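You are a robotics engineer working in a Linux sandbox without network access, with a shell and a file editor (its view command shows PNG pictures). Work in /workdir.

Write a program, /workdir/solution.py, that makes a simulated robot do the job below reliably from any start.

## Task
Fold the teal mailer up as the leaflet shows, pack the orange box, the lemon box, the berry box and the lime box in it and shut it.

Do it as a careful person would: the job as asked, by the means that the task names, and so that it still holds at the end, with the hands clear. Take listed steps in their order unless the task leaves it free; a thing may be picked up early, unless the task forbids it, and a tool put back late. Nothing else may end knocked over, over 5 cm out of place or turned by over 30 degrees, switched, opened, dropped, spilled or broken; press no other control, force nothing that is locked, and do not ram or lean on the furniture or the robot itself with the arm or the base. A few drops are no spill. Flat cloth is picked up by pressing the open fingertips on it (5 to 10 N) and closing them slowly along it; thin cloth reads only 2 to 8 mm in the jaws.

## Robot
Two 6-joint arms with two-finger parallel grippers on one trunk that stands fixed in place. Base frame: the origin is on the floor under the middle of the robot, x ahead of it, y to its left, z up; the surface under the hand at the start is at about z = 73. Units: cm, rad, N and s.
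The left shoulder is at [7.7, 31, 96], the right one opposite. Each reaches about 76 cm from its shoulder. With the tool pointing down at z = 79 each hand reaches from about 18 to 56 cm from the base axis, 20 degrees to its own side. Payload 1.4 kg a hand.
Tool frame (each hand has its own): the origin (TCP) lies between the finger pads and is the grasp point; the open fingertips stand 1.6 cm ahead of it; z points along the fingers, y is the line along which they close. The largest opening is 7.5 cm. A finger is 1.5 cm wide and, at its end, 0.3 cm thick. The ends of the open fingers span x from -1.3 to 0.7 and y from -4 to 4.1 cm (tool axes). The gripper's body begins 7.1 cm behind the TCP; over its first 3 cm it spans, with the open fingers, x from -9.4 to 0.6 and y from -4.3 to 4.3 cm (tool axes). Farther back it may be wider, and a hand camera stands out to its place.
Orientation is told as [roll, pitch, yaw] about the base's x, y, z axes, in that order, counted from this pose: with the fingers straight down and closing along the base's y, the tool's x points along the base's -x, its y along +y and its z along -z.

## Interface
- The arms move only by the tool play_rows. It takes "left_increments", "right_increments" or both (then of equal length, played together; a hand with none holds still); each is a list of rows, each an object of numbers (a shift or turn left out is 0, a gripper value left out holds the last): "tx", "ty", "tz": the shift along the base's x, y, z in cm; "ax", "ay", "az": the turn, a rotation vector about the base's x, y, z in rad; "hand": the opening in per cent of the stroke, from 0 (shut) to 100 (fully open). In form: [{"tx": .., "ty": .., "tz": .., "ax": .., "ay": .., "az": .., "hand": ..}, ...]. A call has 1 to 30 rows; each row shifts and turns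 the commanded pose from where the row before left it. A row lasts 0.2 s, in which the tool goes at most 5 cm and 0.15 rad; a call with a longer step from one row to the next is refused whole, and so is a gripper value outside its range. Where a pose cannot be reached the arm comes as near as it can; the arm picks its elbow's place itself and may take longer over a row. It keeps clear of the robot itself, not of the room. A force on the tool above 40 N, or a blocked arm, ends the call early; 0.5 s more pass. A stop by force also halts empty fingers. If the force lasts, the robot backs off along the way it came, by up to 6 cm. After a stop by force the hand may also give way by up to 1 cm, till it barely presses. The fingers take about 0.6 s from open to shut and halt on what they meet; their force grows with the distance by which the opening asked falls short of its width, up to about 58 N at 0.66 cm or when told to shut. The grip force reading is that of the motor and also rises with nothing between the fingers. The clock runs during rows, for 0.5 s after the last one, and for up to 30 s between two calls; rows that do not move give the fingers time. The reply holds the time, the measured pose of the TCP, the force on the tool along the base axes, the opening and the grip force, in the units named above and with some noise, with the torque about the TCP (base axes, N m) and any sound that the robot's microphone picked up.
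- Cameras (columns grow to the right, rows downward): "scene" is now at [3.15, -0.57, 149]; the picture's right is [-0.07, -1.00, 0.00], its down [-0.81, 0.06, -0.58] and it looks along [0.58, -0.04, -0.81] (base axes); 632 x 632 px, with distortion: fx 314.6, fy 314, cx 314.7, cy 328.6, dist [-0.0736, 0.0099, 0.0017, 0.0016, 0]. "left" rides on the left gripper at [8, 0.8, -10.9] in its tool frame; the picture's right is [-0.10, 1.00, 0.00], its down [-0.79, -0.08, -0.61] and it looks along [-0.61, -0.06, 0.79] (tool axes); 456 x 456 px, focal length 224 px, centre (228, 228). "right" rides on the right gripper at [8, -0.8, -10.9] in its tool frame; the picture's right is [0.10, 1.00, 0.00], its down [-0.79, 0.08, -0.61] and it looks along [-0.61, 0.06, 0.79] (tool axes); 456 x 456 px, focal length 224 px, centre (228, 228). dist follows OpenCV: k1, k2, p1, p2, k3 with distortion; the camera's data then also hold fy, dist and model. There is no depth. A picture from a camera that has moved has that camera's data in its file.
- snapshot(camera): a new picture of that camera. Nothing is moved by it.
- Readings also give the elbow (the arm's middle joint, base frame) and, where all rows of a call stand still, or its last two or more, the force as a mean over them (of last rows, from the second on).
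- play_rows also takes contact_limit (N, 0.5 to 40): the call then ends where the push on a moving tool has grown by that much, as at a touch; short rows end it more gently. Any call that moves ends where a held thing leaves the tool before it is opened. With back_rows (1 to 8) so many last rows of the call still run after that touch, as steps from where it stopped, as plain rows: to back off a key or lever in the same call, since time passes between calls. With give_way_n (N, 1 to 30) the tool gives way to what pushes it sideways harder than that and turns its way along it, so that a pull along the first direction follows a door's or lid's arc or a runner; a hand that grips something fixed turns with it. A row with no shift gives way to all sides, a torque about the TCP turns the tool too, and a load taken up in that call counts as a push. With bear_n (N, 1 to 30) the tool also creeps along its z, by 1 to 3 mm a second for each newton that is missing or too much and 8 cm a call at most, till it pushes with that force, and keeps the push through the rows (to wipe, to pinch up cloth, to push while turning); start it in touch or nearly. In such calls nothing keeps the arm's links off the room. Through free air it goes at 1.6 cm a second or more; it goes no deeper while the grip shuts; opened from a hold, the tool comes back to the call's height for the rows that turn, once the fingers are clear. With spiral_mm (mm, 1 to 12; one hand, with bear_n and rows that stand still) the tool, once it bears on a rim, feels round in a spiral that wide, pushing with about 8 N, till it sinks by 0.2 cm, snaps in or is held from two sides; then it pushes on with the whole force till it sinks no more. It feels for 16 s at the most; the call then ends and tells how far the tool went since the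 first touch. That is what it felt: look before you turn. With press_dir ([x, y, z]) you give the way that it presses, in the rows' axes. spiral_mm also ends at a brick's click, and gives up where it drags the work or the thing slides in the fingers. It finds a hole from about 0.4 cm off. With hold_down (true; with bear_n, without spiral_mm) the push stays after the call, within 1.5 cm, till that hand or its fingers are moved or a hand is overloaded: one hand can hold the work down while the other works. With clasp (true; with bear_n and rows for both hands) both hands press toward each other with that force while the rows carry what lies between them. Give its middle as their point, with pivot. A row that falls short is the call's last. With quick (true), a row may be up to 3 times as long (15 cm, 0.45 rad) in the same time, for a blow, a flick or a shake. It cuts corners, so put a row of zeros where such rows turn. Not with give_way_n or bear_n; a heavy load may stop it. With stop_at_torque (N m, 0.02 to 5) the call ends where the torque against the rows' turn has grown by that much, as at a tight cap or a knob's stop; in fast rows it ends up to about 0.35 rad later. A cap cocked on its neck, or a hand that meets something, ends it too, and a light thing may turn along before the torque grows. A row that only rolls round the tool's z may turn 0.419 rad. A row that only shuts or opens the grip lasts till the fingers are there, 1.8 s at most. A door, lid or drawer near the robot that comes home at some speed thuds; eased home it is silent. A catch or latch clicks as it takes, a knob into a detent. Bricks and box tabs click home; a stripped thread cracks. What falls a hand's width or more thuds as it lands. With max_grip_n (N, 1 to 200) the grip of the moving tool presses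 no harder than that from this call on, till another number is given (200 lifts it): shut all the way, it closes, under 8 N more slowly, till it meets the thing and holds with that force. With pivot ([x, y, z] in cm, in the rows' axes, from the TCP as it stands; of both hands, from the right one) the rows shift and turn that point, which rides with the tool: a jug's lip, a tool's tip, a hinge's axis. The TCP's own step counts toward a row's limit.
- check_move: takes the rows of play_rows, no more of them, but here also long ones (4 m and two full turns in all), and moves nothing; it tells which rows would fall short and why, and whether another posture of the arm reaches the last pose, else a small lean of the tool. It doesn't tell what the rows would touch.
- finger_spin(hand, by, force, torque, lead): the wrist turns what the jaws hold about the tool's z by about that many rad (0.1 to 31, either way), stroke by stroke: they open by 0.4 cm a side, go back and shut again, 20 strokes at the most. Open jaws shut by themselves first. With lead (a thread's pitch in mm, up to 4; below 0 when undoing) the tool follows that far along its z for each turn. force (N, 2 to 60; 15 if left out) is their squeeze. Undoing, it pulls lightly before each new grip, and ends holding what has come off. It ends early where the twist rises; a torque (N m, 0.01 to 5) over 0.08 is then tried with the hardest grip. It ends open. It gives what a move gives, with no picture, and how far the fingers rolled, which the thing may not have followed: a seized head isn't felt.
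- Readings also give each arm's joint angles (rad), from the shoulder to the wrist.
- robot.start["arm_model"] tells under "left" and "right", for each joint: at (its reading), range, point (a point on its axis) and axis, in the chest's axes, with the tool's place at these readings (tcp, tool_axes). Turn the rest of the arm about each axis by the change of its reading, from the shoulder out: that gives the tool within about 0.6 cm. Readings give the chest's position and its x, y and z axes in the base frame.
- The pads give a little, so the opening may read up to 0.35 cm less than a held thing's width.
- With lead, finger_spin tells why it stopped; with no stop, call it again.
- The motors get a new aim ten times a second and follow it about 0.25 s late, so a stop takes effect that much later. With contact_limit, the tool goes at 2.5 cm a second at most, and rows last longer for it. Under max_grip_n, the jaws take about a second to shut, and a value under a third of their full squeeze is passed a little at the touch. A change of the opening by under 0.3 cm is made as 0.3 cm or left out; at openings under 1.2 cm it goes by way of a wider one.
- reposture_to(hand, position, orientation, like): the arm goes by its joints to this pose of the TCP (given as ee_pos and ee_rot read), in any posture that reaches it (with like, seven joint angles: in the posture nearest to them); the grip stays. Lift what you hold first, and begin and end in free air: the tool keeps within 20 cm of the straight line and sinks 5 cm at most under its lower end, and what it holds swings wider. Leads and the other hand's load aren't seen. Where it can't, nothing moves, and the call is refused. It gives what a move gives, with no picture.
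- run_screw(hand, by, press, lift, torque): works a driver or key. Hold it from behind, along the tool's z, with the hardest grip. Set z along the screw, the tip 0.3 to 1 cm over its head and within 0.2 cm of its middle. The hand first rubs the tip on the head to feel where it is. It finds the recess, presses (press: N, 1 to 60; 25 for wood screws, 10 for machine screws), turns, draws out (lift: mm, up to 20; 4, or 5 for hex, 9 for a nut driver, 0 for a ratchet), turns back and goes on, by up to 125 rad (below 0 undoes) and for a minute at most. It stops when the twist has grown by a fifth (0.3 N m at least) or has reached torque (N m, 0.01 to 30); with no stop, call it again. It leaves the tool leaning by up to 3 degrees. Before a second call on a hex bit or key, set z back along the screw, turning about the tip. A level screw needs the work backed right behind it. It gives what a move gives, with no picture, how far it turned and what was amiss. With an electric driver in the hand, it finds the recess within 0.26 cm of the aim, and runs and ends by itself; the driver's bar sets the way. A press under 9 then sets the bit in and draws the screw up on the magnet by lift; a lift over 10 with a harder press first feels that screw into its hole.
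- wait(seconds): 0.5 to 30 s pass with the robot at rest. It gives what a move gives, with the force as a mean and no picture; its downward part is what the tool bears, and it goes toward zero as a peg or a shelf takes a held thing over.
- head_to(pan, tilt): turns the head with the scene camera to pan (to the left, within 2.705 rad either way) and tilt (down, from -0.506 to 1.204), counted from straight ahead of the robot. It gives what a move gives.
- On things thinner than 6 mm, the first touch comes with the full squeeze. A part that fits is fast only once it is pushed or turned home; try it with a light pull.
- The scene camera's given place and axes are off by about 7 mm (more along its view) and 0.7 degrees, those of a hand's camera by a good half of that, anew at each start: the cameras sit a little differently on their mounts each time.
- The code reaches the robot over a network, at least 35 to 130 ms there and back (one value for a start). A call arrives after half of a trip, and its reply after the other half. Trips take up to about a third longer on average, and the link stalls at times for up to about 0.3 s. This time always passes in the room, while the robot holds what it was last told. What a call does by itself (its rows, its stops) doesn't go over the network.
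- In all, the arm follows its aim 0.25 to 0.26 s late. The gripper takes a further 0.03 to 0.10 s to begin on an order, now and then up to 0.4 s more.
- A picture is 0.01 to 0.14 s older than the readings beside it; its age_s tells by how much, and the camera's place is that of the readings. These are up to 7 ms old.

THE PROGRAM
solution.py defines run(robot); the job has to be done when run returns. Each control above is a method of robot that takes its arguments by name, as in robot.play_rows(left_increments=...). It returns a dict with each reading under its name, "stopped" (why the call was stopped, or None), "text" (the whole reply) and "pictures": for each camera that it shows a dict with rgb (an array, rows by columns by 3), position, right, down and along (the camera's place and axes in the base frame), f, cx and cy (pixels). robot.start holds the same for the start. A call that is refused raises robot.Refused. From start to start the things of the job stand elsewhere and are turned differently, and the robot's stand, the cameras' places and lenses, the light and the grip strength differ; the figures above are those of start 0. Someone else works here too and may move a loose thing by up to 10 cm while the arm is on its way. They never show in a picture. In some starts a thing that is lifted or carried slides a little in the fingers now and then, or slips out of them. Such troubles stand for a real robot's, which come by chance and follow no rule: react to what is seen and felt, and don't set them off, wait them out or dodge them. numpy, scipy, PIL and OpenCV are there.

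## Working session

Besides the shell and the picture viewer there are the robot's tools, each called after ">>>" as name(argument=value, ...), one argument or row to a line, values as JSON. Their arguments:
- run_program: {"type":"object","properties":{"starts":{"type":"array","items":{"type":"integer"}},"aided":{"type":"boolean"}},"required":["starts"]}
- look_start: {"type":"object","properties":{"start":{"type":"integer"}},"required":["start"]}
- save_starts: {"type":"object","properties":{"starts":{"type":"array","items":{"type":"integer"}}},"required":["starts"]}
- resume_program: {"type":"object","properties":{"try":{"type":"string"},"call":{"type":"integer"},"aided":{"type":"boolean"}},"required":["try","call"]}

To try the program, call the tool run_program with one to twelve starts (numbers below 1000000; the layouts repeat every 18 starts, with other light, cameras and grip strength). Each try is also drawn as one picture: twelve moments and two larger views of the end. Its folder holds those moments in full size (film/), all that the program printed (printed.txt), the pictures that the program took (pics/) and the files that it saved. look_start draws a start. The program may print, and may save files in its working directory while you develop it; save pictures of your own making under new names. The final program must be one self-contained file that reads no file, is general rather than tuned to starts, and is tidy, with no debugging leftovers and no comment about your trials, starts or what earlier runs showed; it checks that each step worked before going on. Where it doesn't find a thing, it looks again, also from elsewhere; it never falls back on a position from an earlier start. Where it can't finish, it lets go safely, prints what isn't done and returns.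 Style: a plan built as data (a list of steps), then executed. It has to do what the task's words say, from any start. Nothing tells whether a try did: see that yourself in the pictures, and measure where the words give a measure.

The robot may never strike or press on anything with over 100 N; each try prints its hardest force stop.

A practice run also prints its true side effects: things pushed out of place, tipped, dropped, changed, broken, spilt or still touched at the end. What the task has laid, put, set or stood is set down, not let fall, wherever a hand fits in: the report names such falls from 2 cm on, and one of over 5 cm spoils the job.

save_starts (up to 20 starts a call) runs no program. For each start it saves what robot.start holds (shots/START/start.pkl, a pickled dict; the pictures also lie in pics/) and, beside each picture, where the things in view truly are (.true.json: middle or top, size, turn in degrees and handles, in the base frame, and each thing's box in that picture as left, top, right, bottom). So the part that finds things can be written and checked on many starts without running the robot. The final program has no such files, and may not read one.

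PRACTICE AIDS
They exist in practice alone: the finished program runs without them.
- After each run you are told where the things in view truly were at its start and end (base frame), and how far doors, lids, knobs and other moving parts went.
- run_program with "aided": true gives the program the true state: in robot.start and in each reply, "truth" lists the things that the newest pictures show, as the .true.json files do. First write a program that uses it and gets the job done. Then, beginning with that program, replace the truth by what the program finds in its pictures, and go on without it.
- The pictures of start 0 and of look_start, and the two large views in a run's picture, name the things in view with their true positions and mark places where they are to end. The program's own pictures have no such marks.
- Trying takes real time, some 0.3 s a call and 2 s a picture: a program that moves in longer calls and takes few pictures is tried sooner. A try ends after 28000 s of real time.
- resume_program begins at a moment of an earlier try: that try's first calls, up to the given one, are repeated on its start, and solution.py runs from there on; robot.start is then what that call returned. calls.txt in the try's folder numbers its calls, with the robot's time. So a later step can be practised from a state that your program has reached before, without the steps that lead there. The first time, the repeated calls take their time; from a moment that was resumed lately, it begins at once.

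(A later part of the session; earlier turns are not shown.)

```bash
cd /workdir; ls; wc -l src/*.py dev/*.py; cat src/a_geom.py src/c_robot.py
```

```text
__pycache__
dev
pics
runs
shots
solution.py
src
start0
  186 src/a_geom.py
  159 src/b_vision.py
  238 src/c_robot.py
   48 src/d_cal.py
  165 src/e_job.py
   28 dev/an2.py
   37 dev/base.py
   29 dev/cal0.py
    8 dev/crop.py
   64 dev/dbg.py
   15 dev/dims.py
   25 dev/e1.py
   30 dev/e2.py
   20 dev/e3.py
   28 dev/e4.py
   36 dev/e5.py
   32 dev/e6.py
   22 dev/e7.py
   72 dev/fit0.py
   37 dev/job.py
   63 dev/lib0.py
   99 dev/off.py
   18 dev/t_find.py
   20 dev/util.py
   29 dev/x1.py
   16 dev/x2.py
 1524 total
import copy
import itertools

import cv2
import numpy as np
from scipy.ndimage import map_coordinates
from scipy.optimize import least_squares
from scipy.spatial.transform import Rotation

SIDES = {"left": -1, "right": 1}        # sign of each hand's side along the mailer's length
TABLE_Z = 73.0
UP = np.array([0.0, 0.0, 1.0])


class Trouble(Exception):
    """A step could not be done."""


# ---------------------------------------------------------------- geometry

def turn(vector):
    return cv2.Rodrigues(np.asarray(vector, float))[0]


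def turn_vector(matrix):
    return Rotation.from_matrix(matrix).as_rotvec()


def about(axis, degrees):
    return turn(np.asarray(axis, float) * np.radians(degrees))


def unit(vector):
    vector = np.asarray(vector, float)
    return vector / np.linalg.norm(vector, axis=-1, keepdims=True)


def wrap(degrees, period=360.0):
    return (degrees + period / 2) % period - period / 2


FINGERS_DOWN = np.diag([-1.0, 1.0, -1.0])


def read_rotation(angles):
    return Rotation.from_euler("xyz", angles).as_matrix() @ FINGERS_DOWN


# ---------------------------------------------------------------- the mailer
# Flat coordinates (cm): u along the floor's length, v toward the lid, w out of the inner face.

CARD = 0.16
WALL = 5.0              # height of the walls
HALF_V = 4.89           # creases of the front and back wall
EAR_U = 8.05            # creases of the ears
SIDE_U = 8.28           # creases of the outer side walls
LID_U = 7.46            # creases of the lid's wings
LID = 9.58              # depth of the lid


def _panels():
    """name: (parent, point on the crease, crease axis, outline), parents first."""
    def both(half):
        return half + [(-u, v) for u, v in reversed(half)]

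    notch = [(1.1 * np.cos(a), -9.9 + 1.05 * np.sin(a)) for a in np.radians([70, 35, 0])]
    panels = {
        "floor": (None, (0, 0), (1, 0), both([(SIDE_U, -HALF_V), (SIDE_U, HALF_V)])),
        "front": ("floor", (0, -HALF_V), (-1, 0), both(notch + [(EAR_U, -9.9), (EAR_U, -HALF_V)])),
        "back": ("floor", (0, HALF_V), (1, 0), both([(EAR_U, HALF_V), (EAR_U, 9.89)])),
        "lid": ("back", (0, 9.89), (1, 0), both([(LID_U, 9.89), (LID_U, 19.47)])),
        "tuck": ("lid", (0, 19.47), (1, 0),
                 both([(7.0, 19.47), (7.0, 22.0), (6.75, 22.95), (6.0, 23.7), (5.0, 23.95)])),
    }
    ear = [(EAR_U, 5.08), (12.15, 5.08), (12.5, 5.45), (12.5, 8.05), (10.2, 9.6), (EAR_U, 9.72)]
    right = {
        "front ear": ("front", EAR_U, [(u, -v) for u, v in reversed(ear)]),
        "back ear": ("back", EAR_U, ear),
        "outer": ("floor", SIDE_U, [(SIDE_U, -4.9), (13.29, -4.9), (13.29, 4.9), (SIDE_U, 4.9)]),
        "rim": ("{} outer", 13.29, [(13.29, -4.65), (13.76, -4.65), (13.76, 4.65), (13.29, 4.65)]),
        "inner": ("{} rim", 13.76, [(13.76, -4.62), (18.58, -4.32), (18.58, 4.32), (13.76, 4.62)]),
        "wing": ("lid", LID_U, [(LID_U, 10.0), (8.7, 10.5), (9.7, 11.3), (10.7, 12.5),
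                                (11.58, 14.1), (11.58, 17.6), (LID_U, 19.0)]),
    }
    for side, s in SIDES.items():
        for name, (parent, crease, outline) in right.items():
            outline = [(s * u, v) for u, v in outline][::s]
            panels[f"{side} {name}"] = (parent.format(side), (s * crease, 0), (0, -s), outline)
    return {name: (parent, np.r_[point, 0.0], np.r_[axis, 0.0], np.c_[outline, np.zeros(len(outline))])
            for name, (parent, point, axis, outline) in panels.items()}


PANELS = _panels()


class Mailer:
    """Where the mailer lies (x, y, yaw) and how far each crease is folded, all angles in degrees."""

    def __init__(self, values):
        self.values = {name: 0.0 for name in PANELS if name != "floor"} | values

    def __getitem__(self, key):
        return self.values[key]

    def but(self, changes):
        return Mailer(self.values | changes)

    @property
    def axes(self):
        return about(UP, self["yaw"])

    @property
    def origin(self):
        return np.array([self["x"], self["y"], TABLE_Z])

    def place(self, point):
        """From the mailer's axes (u, v, height over the table) to the base frame."""
        return np.asarray(point, float) @ self.axes.T + self.origin

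    def local(self, point):
        return (np.asarray(point, float) - self.origin) @ self.axes

    def frames(self):
        """For each panel, the rotation and shift that take its flat coordinates to the base frame."""
        frames = {"floor": (self.axes, self.origin + UP * CARD / 2)}
        for name, (parent, point, axis, _) in PANELS.items():
            if parent:
                rot, shift = frames[parent]
                fold = about(axis, self[name])
                frames[name] = (rot @ fold, shift + rot @ (point - fold @ point))
        return frames

    def outlines(self):
        return {name: PANELS[name][3] @ rot.T + shift for name, (rot, shift) in self.frames().items()}


# ---------------------------------------------------------------- arm kinematics

JOINTS = [0, 1, 3, 4, 5, 6]


class Chain:
    """The six joints of one arm."""

    def __init__(self, start, side):
        model = start["arm_model"][side]
        chest = np.array(start["chest position"], float)
        self.zero = np.array(model["at"])[JOINTS]
        self.limits = np.array(model["range"])[JOINTS]
        self.points = np.array(model["point"])[JOINTS] + chest
        self.axes = unit(np.array(model["axis"])[JOINTS])
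        self.tcp = np.array(model["tcp"]) + chest
        self.tool = Rotation.from_matrix(np.array(model["tool_axes"]).T).as_matrix()

    def adjusted(self, offsets, shift, tilt):
        """This chain with offsets in its joints, and with its shoulder shifted and tilted."""
        chain, rot, shoulder = copy.copy(self), turn(np.r_[tilt, 0.0]), self.points[0]
        chain.zero, chain.axes, chain.tool = self.zero - offsets, self.axes @ rot.T, rot @ self.tool
        chain.points, chain.tcp = ((p - shoulder) @ rot.T + shoulder + shift for p in (self.points, self.tcp))
        return chain

    def links(self, q):
        """The TCP, the tool's axes, and a point and the direction of each joint's axis."""
        rot, shift, points, axes = np.eye(3), np.zeros(3), [], []
        for point, axis, angle in zip(self.points, self.axes, q - self.zero):
            points.append(rot @ point + shift)
            axes.append(rot @ axis)
            step = turn(axis * angle)
            shift = shift + rot @ (point - step @ point)
            rot = rot @ step
        return rot @ self.tcp + shift, rot @ self.tool, np.array(points), np.array(axes)

    def pose(self, q):
        return self.links(q)[:2]

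    def solve(self, position, rotation, q, lever=20.0):
        """Joint angles near q for a pose, and by how much (cm) they miss it."""
        for _ in range(60):
            tcp, tool, points, axes = self.links(q)
            miss = np.r_[position - tcp, lever * cv2.Rodrigues(rotation @ tool.T)[0].ravel()]
            if np.linalg.norm(miss) < 0.005:
                break
            jac = np.vstack([np.cross(axes, tcp - points).T, lever * axes.T])
            step = np.linalg.solve(jac.T @ jac + 0.5 * np.eye(6), jac.T @ miss)
            q = q + step * min(1.0, 0.4 / np.abs(step).max())
        return q, np.linalg.norm(miss)


# ---------------------------------------------------------------- the arms

TIP = np.array([0.0, 0.0, 1.6])                 # end of the shut fingers, tool frame
STROKE = 7.5
STIFFNESS = np.array([80.0, 70.0, 80.0, 10.0, 10.0, 10.0])              # N m / rad
FRICTION = np.array([0.004, 0.014, 0.0125, 0.009, 0.007, 0.0065])       # rad that a joint trails by
BACKLASH = np.array([0.0025, 0.001, 0.001, 0.001, 0.0017, 0.0015])      # rad that a link trails its motor by
SAG = np.array([0.0, -0.005, 0.003, 0.003, 0.0, 0.0])
MIDDLE = np.array([0.6, 0.6, 1.6, 0.9, 1.57, 0.0])                      # a posture to start searches from


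class Pose:
    """Where the fingertip is to be, the tool's axes, and the force (N) and torque (N cm) it is to exert there.

    pace is the way (cm) per row on the straight line to this pose; with None the joints swing straight there.
    """

    def __init__(self, tip, axes, force=(0, 0, 0), opening=None, pace=2.0):
        self.tip, self.axes, self.opening, self.pace = np.array(tip, float), axes, opening, pace
        self.force = np.r_[force, np.zeros(6 - len(force))]

    def shifted(self, shift, force=(0, 0, 0), opening=None, pace=2.0):
        return Pose(self.tip + shift, self.axes, force, opening, pace)

    def toward(self, other, share):
        axes = turn(share * turn_vector(other.axes @ self.axes.T)) @ self.axes
        return Pose(self.tip + share * (other.tip - self.tip), axes,
                    self.force + share * (other.force - self.force), other.opening)

    def rows_to(self, other, pace):
        """How many rows the way to another pose takes."""
        angle = np.linalg.norm(turn_vector(other.axes @ self.axes.T))
        return max(np.linalg.norm(other.tip - self.tip) / pace, angle / min(0.13, 0.04 + 0.045 * pace),
                   np.linalg.norm(other.force[:3] - self.force[:3]) / 8)


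class Arm:
    """One arm: its calibration, its readings and what it was last told."""

    def __init__(self, start, side):
        self.side, self.chain = side, Chain(start, side)
        self.true, self.mount = self.chain, np.zeros(6)
        self.read(start)
        self.forget_aim()

    def read(self, reply):
        self.joints = np.array(reply[f"{self.side}_joint angles"], float)[JOINTS]
        self.opening = reply[f"{self.side}_opening"]
        self.told = (np.array(reply[f"{self.side}_ee_pos"], float), read_rotation(reply[f"{self.side}_ee_rot"]))

    def forget_aim(self):
        """Take the arm's present place for its aim, as the robot does after a stop."""
        self.aim = self.told
        self.wanted, self.lead, self.trim = self.joints.copy(), np.zeros(6), np.zeros(6)
        self.force = np.zeros(6)

    def pose_at(self, joints):
        tcp, axes = self.true.pose(joints)
        return Pose(tcp + axes @ TIP, axes)

    @property
    def pose(self):
        return self.pose_at(self.joints)

    @property
    def goal(self):
        return self.pose_at(self.wanted).shifted(0, self.force)

    def solve(self, pose, near=None, margin=0.03):
        """The joint readings for a pose, or None where it is out of reach."""
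        q, miss = self.true.solve(pose.tip - pose.axes @ TIP, pose.axes, MIDDLE if near is None else near)
        low, high = self.chain.limits.T
        inside = (q > low + margin).all() and (q < high - margin).all() and q[2] > 0.35 + margin
        return q if miss < 0.05 and inside else None

    def easy_axes(self, points):
        """The most upright axes, the camera toward the shoulder, in which the fingertip gets to all the points."""
        away = np.mean(points, 0) - self.chain.points[0]
        yaw = np.degrees(np.arctan2(-away[1], -away[0]))
        for pitch in (0, 10, 20, 30, 38):
            axes = tool_axes(yaw, pitch)
            if all(self.solve(Pose(point, axes), margin=0.2) is not None for point in points):
                break
        return axes

    def tip_jacobian(self, joints):
        tcp, tool, points, axes = self.true.links(joints)
        return np.c_[np.cross(axes, tcp + tool @ TIP - points), axes].T

    def track(self, poses):
        """(joints, force, opening) for each row of the way through the poses."""
        rows, last, joints = [], self.goal, self.wanted
        for pose in poses:
            if pose.pace is None:
                first, joints = joints, self.reach(pose)
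                way = [self.pose_at(first + k / 8 * (joints - first)) for k in range(9)]
                count = 1 + int(8 * max(a.rows_to(b, 4.0) for a, b in zip(way, way[1:])))
                rows += [(first + k / count * (joints - first), pose.force, pose.opening) for k in range(1, count + 1)]
            else:
                count = 1 + int(last.rows_to(pose, pose.pace))
                for k in range(1, count + 1):
                    between = last.toward(pose, k / count)
                    joints = self.reach(between, joints)
                    rows.append((joints, between.force, between.opening))
            last = pose
        return rows

    def reach(self, pose, near=None):
        joints = self.solve(pose, near, margin=0.0)
        if joints is None:
            raise Trouble(f"the {self.side} hand cannot reach {pose.tip.round(1)}")
        return joints

    def advance(self, joints, force):
        """Move the aim so that the joints come to these angles against friction and a force; gives the step."""
        self.lead = np.clip(self.lead + 3 * (joints - self.wanted), -FRICTION, FRICTION)
        self.wanted, self.force = joints, force
        bend = self.tip_jacobian(joints).T @ force / 100 / STIFFNESS
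        low, high = self.chain.limits.T
        aim = self.chain.pose(np.clip(joints + self.lead + self.trim + bend - SAG, low + 0.01, high - 0.01))
        step = np.r_[aim[0] - self.aim[0], turn_vector(aim[1] @ self.aim[1].T)]
        self.aim = aim
        return step


def row_at(rows, share):
    """The row of (joints, force, opening) at a share of the way through a track."""
    place = max(share * len(rows) - 1, 0)
    (joints, force, _), after = rows[int(place)], rows[min(int(np.ceil(place)), len(rows) - 1)]
    return joints + place % 1 * (after[0] - joints), force + place % 1 * (after[1] - force), after[2]


class Rig:
    """The robot: moves the calibrated arms and takes pictures."""

    def __init__(self, robot):
        self.robot = robot
        self.arms = {side: Arm(robot.start, side) for side in SIDES}
        self.scene_error = np.zeros(6)
        self.reply = robot.start

    def take(self, reply):
        self.reply = reply
        for arm in self.arms.values():
            arm.read(reply)

    def play(self, tracks, **options):
        """Play rows of (joints, force, opening), for one arm or for both at once."""
        count = max(len(rows) for rows in tracks.values())
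        played = {side: [] for side in tracks}
        for k in range(count):
            rows = {side: row_at(rows, (k + 1) / count) for side, rows in tracks.items()}
            steps = {side: self.arms[side].advance(*row[:2]) for side, row in rows.items()}
            parts = 1 + int(max(max(np.linalg.norm(s[:3]) / 4.9, np.linalg.norm(s[3:]) / 0.148) for s in steps.values()))
            for side, step in steps.items():
                row = dict(zip(("tx", "ty", "tz", "ax", "ay", "az"), map(float, step / parts)))
                if rows[side][2] is not None:
                    row["hand"] = float(np.clip(100 * rows[side][2] / STROKE, 0, 100))
                played[side] += [row] * parts
        for first in range(0, max(map(len, played.values())), 30):
            reply = self.robot.play_rows(
                **{f"{side}_increments": rows[first:first + 30] for side, rows in played.items()}, **options)
            self.take(reply)
            if reply["stopped"] or "out of reach" in reply["text"]:
                for side in tracks:
                    self.arms[side].forget_aim()
                raise Trouble(f"a move was cut short: {reply['stopped'] or 'out of reach'}")

    def move(self, side, *poses, **options):
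        self.move_both({side: poses}, **options)

    def move_both(self, paths, **options):
        for side, poses in paths.items():
            if poses[0].pace is None:
                self.arms[side].trim = np.zeros(6)
        self.play({side: self.arms[side].track(poses) for side, poses in paths.items()}, **options)

    def move_together(self, stages):
        """Move hands through lists of poses, stage by stage, so that they begin and end each stage at once."""
        for paths in zip(*stages.values()):
            self.move_both(dict(zip(stages, paths)))

    def settle(self, *sides, within=0.12, tries=3):
        """Take out what the free hands still miss their goals by."""
        for _ in range(tries):
            arms = [self.arms[side] for side in sides]
            arms = [arm for arm in arms if np.linalg.norm(arm.pose.tip - arm.goal.tip) > within]
            if not arms:
                return
            for arm in arms:
                miss = arm.wanted - arm.joints
                moving = np.abs(miss) > 0.0015
                arm.trim = np.where(moving, arm.trim + miss * 0.8, arm.trim)
                arm.lead = np.where(moving & (miss * arm.lead < 0), 0.6 * FRICTION * np.sign(miss), arm.lead)
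            self.play({arm.side: [(arm.wanted, arm.force, None)] for arm in arms})

    def look(self, camera):
        picture = self.robot.snapshot(camera=camera)["pictures"][camera]
        view = View(camera, picture)
        if camera in self.arms:
            view.ride_on(self.arms[camera])
        self.place_camera(view)
        return view

    def place_camera(self, view):
        """Put a view's camera where the calibration has it."""
        position, axes = view.told
        if view.camera in self.arms:
            arm = self.arms[view.camera]
            tcp, tool = arm.true.pose(view.joints)
            view.position, view.axes = tcp + tool @ (position + arm.mount[:3]), tool @ turn(arm.mount[3:]) @ axes
        else:
            view.position, view.axes = position + self.scene_error[:3], turn(self.scene_error[3:]) @ axes


def tool_axes(yaw, pitch=0.0, lean=0.0, toward=0.0):
    """Fingers down with the camera on the side `yaw`, that side dipped by `pitch`, then leaned to point `toward`."""
    side = about(UP, toward) @ [1.0, 0.0, 0.0]
    return about(np.cross(side, UP), lean) @ about(UP, yaw) @ about([0, 1, 0], pitch) @ np.diag([1.0, -1.0, -1.0])


class Stance:
    """A way to hold a hand at the mailer. Places and angles are written for the right hand, mirrored for the left."""

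    def __init__(self, mailer, side, yaw=0.0, pitch=0.0, lean=0.0, toward=90.0):
        sign, axes = SIDES[side], tool_axes(yaw, pitch, lean, toward)
        self.origin, self.frame = mailer.origin, mailer.axes * [sign, 1, 1]
        self.axes = self.frame @ axes * [1, sign, 1]
        self.corner = 0.55 * np.clip(pitch / 10, -1, 1) * self.axes[:, 0]      # the fingertip's lower corner
        self.across = -self.frame @ axes[:, 1]

    def at(self, point, force=(0, 0, 0), opening=None, pace=2.0, finger=0.0):
        """The pose with the fingertip, or a finger that far along the jaws' line, at a point (u, v, height)."""
        lever, force = self.corner + finger * self.across, self.frame @ np.asarray(force, float)
        return Pose(self.origin + self.frame @ np.asarray(point, float) - lever, self.axes,
                    np.r_[force, np.cross(lever, force)], opening, pace)
```

```bash
cd /workdir; cat src/b_vision.py src/d_cal.py src/e_job.py
```

```text
# ---------------------------------------------------------------- pictures

class View:
    """A picture, with its camera's place and the colour measures that the searches use."""

    def __init__(self, camera, picture):
        self.camera, self.joints, self.rgb = camera, None, picture["rgb"]
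        self.position = np.array(picture["position"], float)
        axes = np.array([picture["right"], picture["down"], picture["along"]], float).T
        self.axes = Rotation.from_matrix(axes).as_matrix()
        self.told = (self.position, self.axes)
        self.focal = np.array([picture["f"], picture.get("fy", picture["f"])], float)
        self.centre = np.array([picture["cx"], picture["cy"]], float)
        self.dist = np.array(picture.get("dist", np.zeros(5)), float)
        self.smooth = cv2.GaussianBlur(self.rgb.astype(np.float32), (0, 0), 0.7)
        red, green, blue = np.moveaxis(self.smooth + 4, 2, 0)
        self.cyan = np.minimum(np.log(green / red), np.log(blue / red))
        self.yellow = np.minimum(np.log(green / blue), np.log(red / blue))
        self.contrast = blue - red

    def ride_on(self, arm):
        """Keep the camera's place in the tool's frame, with the angles that the joints had."""
        tcp, tool = arm.chain.pose(arm.joints)
        self.told = ((self.position - tcp) @ tool, tool.T @ self.axes)
        self.joints = arm.joints - BACKLASH * arm.lead / FRICTION

    def project(self, points):
        local = (np.asarray(points, float) - self.position) @ self.axes
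        depth = np.maximum(local[..., 2], 1e-3)
        x, y = np.clip(local[..., 0] / depth, -1.5, 1.5), np.clip(local[..., 1] / depth, -1.5, 1.5)
        k1, k2, p1, p2, k3 = self.dist
        r2 = x * x + y * y
        gain = 1 + r2 * (k1 + r2 * (k2 + r2 * k3))
        bent = np.stack([x * gain + 2 * p1 * x * y + p2 * (r2 + 2 * x * x),
                         y * gain + p1 * (r2 + 2 * y * y) + 2 * p2 * x * y], -1)
        return bent * self.focal + self.centre

    def sample(self, image, pixels, outside=0.0):
        return map_coordinates(image, [pixels[..., 1], pixels[..., 0]], order=1, cval=outside)

    def from_above(self, image, xs, ys, z):
        """The image as it would look on the level plane z, rows along xs and columns along ys."""
        grid = np.stack(np.broadcast_arrays(xs[:, None], ys[None, :], z), -1)
        pixels = self.project(grid).astype(np.float32)
        return cv2.remap(image, pixels[..., 0], pixels[..., 1], cv2.INTER_LINEAR)


TEAL, WOOD = 0.33, 0.28         # least cyan of the mailer, least yellow of the table


def find_blank(view):
    """The flat blank's rough place in a scene picture, and the share of it that shows as teal."""
    cell, reach = 0.5, 26
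    xs, ys = np.arange(-10, 95, cell), np.arange(-60, 60, cell)
    teal = view.from_above((view.cyan > TEAL).astype(np.float32), xs, ys, TABLE_Z)
    wood = view.from_above((view.yellow > WOOD).astype(np.float32), xs, ys, TABLE_Z)
    size = int(2 * reach / cell) + 1
    best = (-np.inf, None)
    for yaw in range(-180, 180, 4):
        shape = np.zeros((size, size), np.uint8)
        for outline in Mailer({"x": reach, "y": reach, "yaw": yaw}).outlines().values():
            cv2.fillPoly(shape, [np.round(outline[:, 1::-1] / cell).astype(np.int32)], 1)
        rim = cv2.dilate(shape, np.ones((9, 9))) - shape
        score = (cv2.matchTemplate(teal - wood, shape.astype(np.float32), cv2.TM_CCORR)
                 - cv2.matchTemplate(teal, rim.astype(np.float32), cv2.TM_CCORR)) / shape.sum()
        i, j = np.unravel_index(score.argmax(), score.shape)
        if score[i, j] > best[0]:
            best = (score[i, j], Mailer({"x": xs[i] + reach, "y": ys[j] + reach, "yaw": float(yaw)}))
    return best[1], best[0]


def _edge_points(spacing=0.45):
    """For each panel, points along its outline and the outward direction there."""
    result = {}
    for name, (_, _, _, outline) in PANELS.items():
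        points, outward = [], []
        for a, b in zip(outline, np.roll(outline, -1, 0)):
            length = np.linalg.norm(b - a)
            if length > 0.9:
                for t in np.linspace(0.35 / length, 1 - 0.35 / length, int(length / spacing)):
                    points.append(a + t * (b - a))
                    outward.append(np.cross(b - a, UP) / length)
        result[name] = (np.array(points), np.array(outward))
    return result


EDGES = _edge_points()


class Edges:
    """Points of the mailer's outline, each matched to a place in one picture."""

    def __init__(self, view, mailer, reach):
        self.view = view
        frames = mailer.frames()
        cover = np.zeros(view.cyan.shape, np.uint8)
        for outline in mailer.outlines().values():
            if ((outline - view.position) @ view.axes[:, 2]).min() > 1:
                cv2.fillPoly(cover, [np.round(view.project(outline) * 16).astype(np.int32)], 1, shift=4)
        self.matches = {}
        steps = np.arange(-reach - 2.5, reach + 2.6, 0.5)
        for name, (flat, outward) in EDGES.items():
            rot, shift = frames[name]
            points = flat @ rot.T + shift
            pixels = view.project(points)
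            along = view.project(points + 0.05 * np.cross(UP, outward) @ rot.T) - pixels
            normal = unit(along[:, ::-1] * [1, -1] + 1e-9)
            normal *= np.sign(((view.project(points + 0.05 * outward @ rot.T) - pixels) * normal).sum(1))[:, None]
            face = np.sign(((view.project(points + 0.05 * rot[:, 2]) - pixels) * normal).sum(1))
            flat = flat + face[:, None] * UP * CARD / 2
            pixels = view.project(flat @ rot.T + shift)
            free = sum(view.sample(cover, pixels + k * normal, 1) for k in (2.5, 4.0)) == 0
            line = pixels[:, None] + steps[:, None] * normal[:, None]
            cyan, yellow, contrast = (view.sample(image, line) for image in (view.cyan, view.yellow, view.contrast))
            drop = contrast[:, 4:-6] - contrast[:, 6:-4]
            peak = (drop >= contrast[:, 3:-7] - contrast[:, 5:-5]) & (drop > contrast[:, 5:-5] - contrast[:, 7:-3])
            found = peak & (cyan[:, :-10] > TEAL) & (yellow[:, 10:] > WOOD) & (drop > 0.2 * (contrast[:, :-10] - contrast[:, 10:]))
            pick = np.where(found, np.abs(steps[5:-5]), np.inf).argmin(1)
            keep = free & found.any(1) & ((points - view.position) @ view.axes[:, 2] > 3)
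            if keep.any():
                window = np.take_along_axis(contrast, pick[:, None] + np.arange(1, 10), 1)
                weight = np.maximum(-np.diff(window, axis=1), 0) ** 2 + 1e-9
                offset = steps[pick + 5] + weight @ np.arange(-1.75, 1.8, 0.5) / weight.sum(1)
                self.matches[name] = (flat[keep], (pixels + offset[:, None] * normal)[keep], normal[keep])

    def misses(self, frames):
        """Distances (px) of the matched places from the outline."""
        if not self.matches:
            return np.zeros(0)
        points = np.vstack([flat @ frames[name][0].T + frames[name][1] for name, (flat, _, _) in self.matches.items()])
        pixels, normals = (np.vstack([match[k] for match in self.matches.values()]) for k in (1, 2))
        return ((self.view.project(points) - pixels) * normals).sum(1)


def soften(misses, scale):
    """Residuals whose squares sum to a Cauchy loss."""
    return np.sign(misses) * np.sqrt(np.log1p((misses / scale) ** 2))


def fit_outline(views, unpack, spreads, reaches, extra=lambda x: []):
    """Fit parameters (about zero, with these spreads) to the mailer's outline in the pictures.

    unpack(x) places the views' cameras and returns the mailer. Gives x and each view's misses.
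    """
    x = np.zeros(len(spreads))
    for reach in reaches:
        mailer = unpack(x)
        edges = [Edges(view, mailer, reach) for view in views]
        scale = max(0.6, reach / 5)

        def residuals(x):
            frames = unpack(x).frames()
            return np.concatenate([0.6 * soften(e.misses(frames), scale) for e in edges] + [x / spreads, extra(x)])

        x = least_squares(residuals, x, x_scale=spreads, max_nfev=6).x
    frames = unpack(x).frames()
    return x, [e.misses(frames) for e in edges]


FINGERTIPS = np.array([[0.5, -4.03, 1.6], [0.5, 4.03, 1.6]])      # open, tool frame


def fingertip_misses(views):
    """Where the open fingertips show in one hand's pictures, as a function of its camera's mount error."""
    view = copy.copy(views[0])
    bright = np.max([other.smooth.max(2) for other in views], 0)
    position, axes = view.position, view.axes = view.told
    found = []
    for tip in FINGERTIPS:
        column, row = view.project(tip).astype(int)
        patch = cv2.resize(bright[row - 20:row + 40, column - 30:column + 30], None, fx=4, fy=4)
        dark = np.percentile(patch, 3)
        mask = patch < dark + 0.4 * (np.percentile(patch[:120], 50) - dark)
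        _, labels, stats, _ = cv2.connectedComponentsWithStats(mask.astype(np.uint8))
        rows, columns = np.nonzero(labels == 1 + stats[1:, cv2.CC_STAT_AREA].argmax())
        top = np.array([columns[rows < rows.min() + 8].mean(), rows.min()])
        found.append((top + 0.5) / 4 - 0.5 + [column - 30, row - 20])

    def misses(mount):
        view.position, view.axes = position + mount[:3], turn(mount[3:]) @ axes
        return (view.project(FINGERTIPS) - found).ravel()

    return misses


def calibrate(rig, views, mailer):
    """Fit the blank's place and the arms' and cameras' errors to pictures of the flat blank."""
    arms = list(rig.arms.values())
    tips = [fingertip_misses([view for view in views if view.camera == arm.side]) for arm in arms]
    per_arm = np.r_[[0.02] * 6, 0.8, 0.5, 0.4, 0.012, 0.012, [0.3] * 3, [0.006] * 3]
    spreads = np.r_[3.0, 3.0, 5.0, [0.6] * 3, [0.01] * 3, per_arm, per_arm]

    def unpack(x):
        rig.scene_error = x[3:9]
        for arm, errors in zip(arms, x[9:].reshape(2, -1)):
            arm.true, arm.mount = arm.chain.adjusted(errors[:6], errors[6:9], errors[9:11]), errors[11:]
        for view in views:
            rig.place_camera(view)
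        return mailer.but({"x": mailer["x"] + x[0], "y": mailer["y"] + x[1], "yaw": mailer["yaw"] + x[2]})

    def fingertips(_):
        return np.concatenate([4 * soften(misses(arm.mount), 1.5) for arm, misses in zip(arms, tips)])

    x, misses = fit_outline(views, unpack, spreads, [24, 14, 8, 4, 2.5, 2], fingertips)
    return unpack(x), misses


# ---------------------------------------------------------------- the job

OTHER = {"left": "right", "right": "left"}
CENTRE = np.array([0.0, 6.0, 0.15])     # middle of the flat blank's upper face
FOLLOW = 0.8            # share of the fingers' way that a blank dragged by them goes
GAP = 7.8               # between the open fingertips


def stays(angle):
    """The angle that a crease springs back to from this one."""
    return 0.6 * (angle - 15)


def outside(mailer, side, panel, u, v, clear=0.4):
    """A point off a panel's outer face and the direction into that face, as the hand on that side sees them."""
    rot, shift = mailer.frames()[panel]
    mirror = np.array([SIDES[side], 1, 1])
    point = mailer.local(rot @ (np.array([u, v, -clear]) * mirror) + shift)
    return point * mirror, rot[:, 2] @ mailer.axes * mirror


def grip_pose(place, half_turn, pitch, lean=0):
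    """The pose that takes a box lying at (x, y, yaw) across its width."""
    x, y, yaw = place
    axes = tool_axes(yaw + half_turn, pitch, lean, yaw + half_turn + 90)
    middle = np.array([x, y, TABLE_Z + 1.15])
    return Pose(middle + axes[:, 2] * (0.6 - 0.55 * np.sin(np.radians(pitch))) / np.cos(np.radians(pitch)), axes)


class Job:
    def __init__(self, robot):
        self.rig = Rig(robot)
        self.mailer = None

    def note(self, *what):
        pass

    def rest_pose(self, side):
        return Pose([26, -26 * SIDES[side], 90], tool_axes(-110 * SIDES[side]), opening=0, pace=None)

    def rest(self, *sides):
        self.rig.move_both({side: [self.rest_pose(side)] for side in sides})

    def stroke(self, goal, spots):
        """Press fingertips on these spots of the flat blank and slide it toward a goal; it follows only in part."""
        paths = {}
        for side, spot in spots.items():
            arm, start, end = self.rig.arms[side], self.mailer.place(spot), goal.place(spot)
            centre, swing = self.mailer.place(CENTRE), wrap(goal["yaw"] - self.mailer["yaw"])
            shift = goal.place(CENTRE) - centre
            way = [centre + t * shift + about(UP, t * swing) @ (start - centre) for t in np.linspace(0, 1 / FOLLOW, 7)]
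            axes = arm.easy_axes(way)
            drags = [-8 * UP + 3.5 * unit(b - a) for a, b in zip(way, way[1:])]
            paths[side] = ([Pose(start + 7 * UP, axes, opening=0, pace=None)],
                           [Pose(start + UP, axes), Pose(start, axes, -2 * UP, pace=0.4), Pose(start, axes, -8 * UP)],
                           [Pose(point, axes, drag, pace=1.0) for point, drag in zip(way[1:], drags)],
                           [Pose(way[-1], axes, -8 * UP), Pose(way[-1], axes), Pose(way[-1] + 7 * UP, axes)])
        self.rig.move_together(paths)

    def square_up(self, x):
        for _ in range(12):
            mailer, final = self.mailer, Mailer({"x": x, "y": 0.0, "yaw": -90.0})
            swing, shift = wrap(final["yaw"] - mailer["yaw"]), final.place(CENTRE) - mailer.place(CENTRE)
            if abs(swing) < 3 and np.linalg.norm(shift) < 1.2:
                return
            if np.linalg.norm(shift) > 4:
                shift *= min(1, 10 / np.linalg.norm(shift))
                side = "left" if (mailer.place(CENTRE) + shift / 2)[1] > 0 else "right"
                near = mailer.local([34, -6 * SIDES[side], TABLE_Z] - shift) - CENTRE
                spots, swing = {side: CENTRE + near * min(1, 5 / np.linalg.norm(near))}, 0
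            else:
                swing = np.clip(swing, -35, 35)
                spots = {side: CENTRE + about(UP, -90 - mailer["yaw"] - swing / FOLLOW / 2) @ [11 * sign, 0, 0]
                         for side, sign in SIDES.items()}
            goal = mailer.but({"yaw": mailer["yaw"] + swing})
            corner = goal.origin + mailer.place(CENTRE) + shift - goal.place(CENTRE)
            self.stroke(goal.but({"x": corner[0], "y": corner[1]}), spots)
            self.rest(*spots)
            self.see()

    def pinch(self, side, panel, crease, way, length, pitch, target=45, press=14, grip=12, share0=0.3):
        """Lift a flat panel's edge: one finger stands on the card, the other carries the edge round it.

        crease is the point (u, v) of the crease to work at, way the direction (degrees) from there to the edge.
        Tells whether the edge stayed on the finger.
        """
        rig, first = self.rig, max(self.mailer[panel], 0.0)
        out, yaw = about(UP, way)[:, 0], 0 if way else -90
        gap = GAP - 0.8
        behind = gap - length * np.cos(np.radians(first))
        anchor = np.r_[crease, 0.1] - behind * out

        def pose(roll, gap, force, share=0.0, opening=None, lift=0.0, pace=2.0):
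            """The hand rolled about the standing finger; the other one takes a share of the force."""
            along = np.cos(np.radians(roll - 1.2)) * out + np.sin(np.radians(roll - 1.2)) * UP
            return Stance(self.mailer, side, yaw, pitch, roll - 1.2, way).at(
                anchor + lift * UP + share * gap * along, -force * UP, opening, pace, out.sum() * gap * (share - 0.5))

        rig.move(side, pose(0, GAP, 0, opening=STROKE, lift=6, pace=None), pose(0, GAP, 0, lift=0.7))
        rig.settle(side)
        rig.move(side, pose(0, GAP, 2, 0.5, pace=0.3), pose(0, GAP, press / 2, share0), pose(0, GAP, press, share0))
        rig.move(side, *[pose(0, gap, press, share0, gap - 1.8)] * 7, max_grip_n=grip)
        first_gap = rig.arms[side].opening
        self.tilt = rig.arms[side].pose.axes[:, 1] @ UP * (rig.arms[side].pose.axes[:, 1] @ self.mailer.axes @ out) * 7
        path, rate = [], length / (length + behind)
        for angle in np.arange(first + 3, target + 1, 3.0):
            roll = rate * (angle - first)
            gap = behind * np.cos(np.radians(roll)) + length * np.cos(np.radians(angle - roll))
            path.append(pose(roll, gap, min(press + roll, 21), 0, gap - 1.8))
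        rig.move(side, *path)
        self.note("o%.1f rolled %.0f gap %.2f" % (first_gap, roll, gap), panel)
        back = max(roll - rate * (target - stays(target)), 0)
        rig.move(side, pose(back, gap + 0.4, press), pose(back, GAP, 6, 0, STROKE), pose(back, GAP, 3),
                 pose(back, GAP, 0, lift=0.5), max_grip_n=200)
        rig.move(side, pose(back, GAP, 0, lift=4), pose(0, GAP, 0, lift=8))

    def hold(self, side, spot, stance, opening=0, force=12):
        """Press the card down at a spot (u, v) and stay there."""
        stance, spot = Stance(self.mailer, side, *stance), np.r_[spot, 0.15]
        above = stance.at(spot).shifted(-8 * stance.axes[:, 2], opening=opening, pace=None)
        self.rig.move(side, above, stance.at(spot + UP), stance.at(spot, -2 * UP, pace=0.4), stance.at(spot, -force * UP))

    def withdraw(self, side):
        """Ease off, back the hand out along its fingers and take it to its rest."""
        goal = self.rig.arms[side].goal
        self.rig.move(side, goal.shifted(0), goal.shifted(0.6 * UP), goal.shifted(0.6 * UP - 8 * goal.axes[:, 2]))
        self.rest(side)

    def arc(self, side, panel, keys, stiffness=0.0, step=5):
        """Poses of a fingertip that follows a panel's outer face; keys are (angle, u, v, clearance, *stance).

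        The finger leans on the panel as hard as a crease of that stiffness (N cm per degree) pushes back.
        """
        keys, poses, (_, crease, axis, _) = np.array(keys, float), [], PANELS[panel]
        for first, last in zip(keys, keys[1:]):
            for angle, u, v, clear, *stance in np.linspace(first, last, 2 + int(abs(last[0] - first[0]) / step))[1:]:
                point, inward = outside(self.mailer.but({panel: angle}), side, panel, u, v, clear)
                point[2] = max(point[2], 0.4)
                lever = np.linalg.norm(np.cross([SIDES[side] * u, v, 0] - crease, axis))
                push = stiffness * max(angle - max(self.mailer[panel], stays(angle)), 0) / lever
                poses.append(Stance(self.mailer, side, *stance).at(point, push * inward, opening=0, pace=0.8))
        return poses

    def grips(self, side, box, goal, pitches=(0, 12, 24, 36, 45)):
        """Ways to hold a box that reach both where it is and where it is to go: pairs of poses, the best first."""
        arm, found = self.rig.arms[side], []
        for lean, pitch, flip, turned in itertools.product((0, 10, -10), pitches, (0, 180), (0, 180)):
            pair = [grip_pose(place, half, pitch, lean) for place, half in ((box, flip), (goal, turned))]
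            if all(arm.solve(pose.shifted(rise * UP), margin=0.1) is not None for pose in pair for rise in (0, 6)):
                found.append(pair)
        return found

    def carry(self, side, take, put):
        rig, arm = self.rig, self.rig.arms[side]
        rig.move(side, take.shifted(7 * UP, opening=5.6, pace=None), take.shifted(2.5 * UP))
        rig.settle(side)
        rig.move(side, take.shifted(0, pace=1.0))
        rig.move(side, *[take.shifted(0, opening=0)] * 5, max_grip_n=15)
        self.note("gripped %.2f" % arm.opening)
        rig.move(side, take.shifted(3.5 * UP), put.shifted(3.5 * UP, pace=3.0), put.shifted(UP))
        rig.settle(side)
        rig.move(side, put.shifted(0, -UP, pace=0.4))
        rig.move(side, *[put.shifted(0, opening=5.0)] * 3, put.shifted(6 * UP), max_grip_n=200)
```

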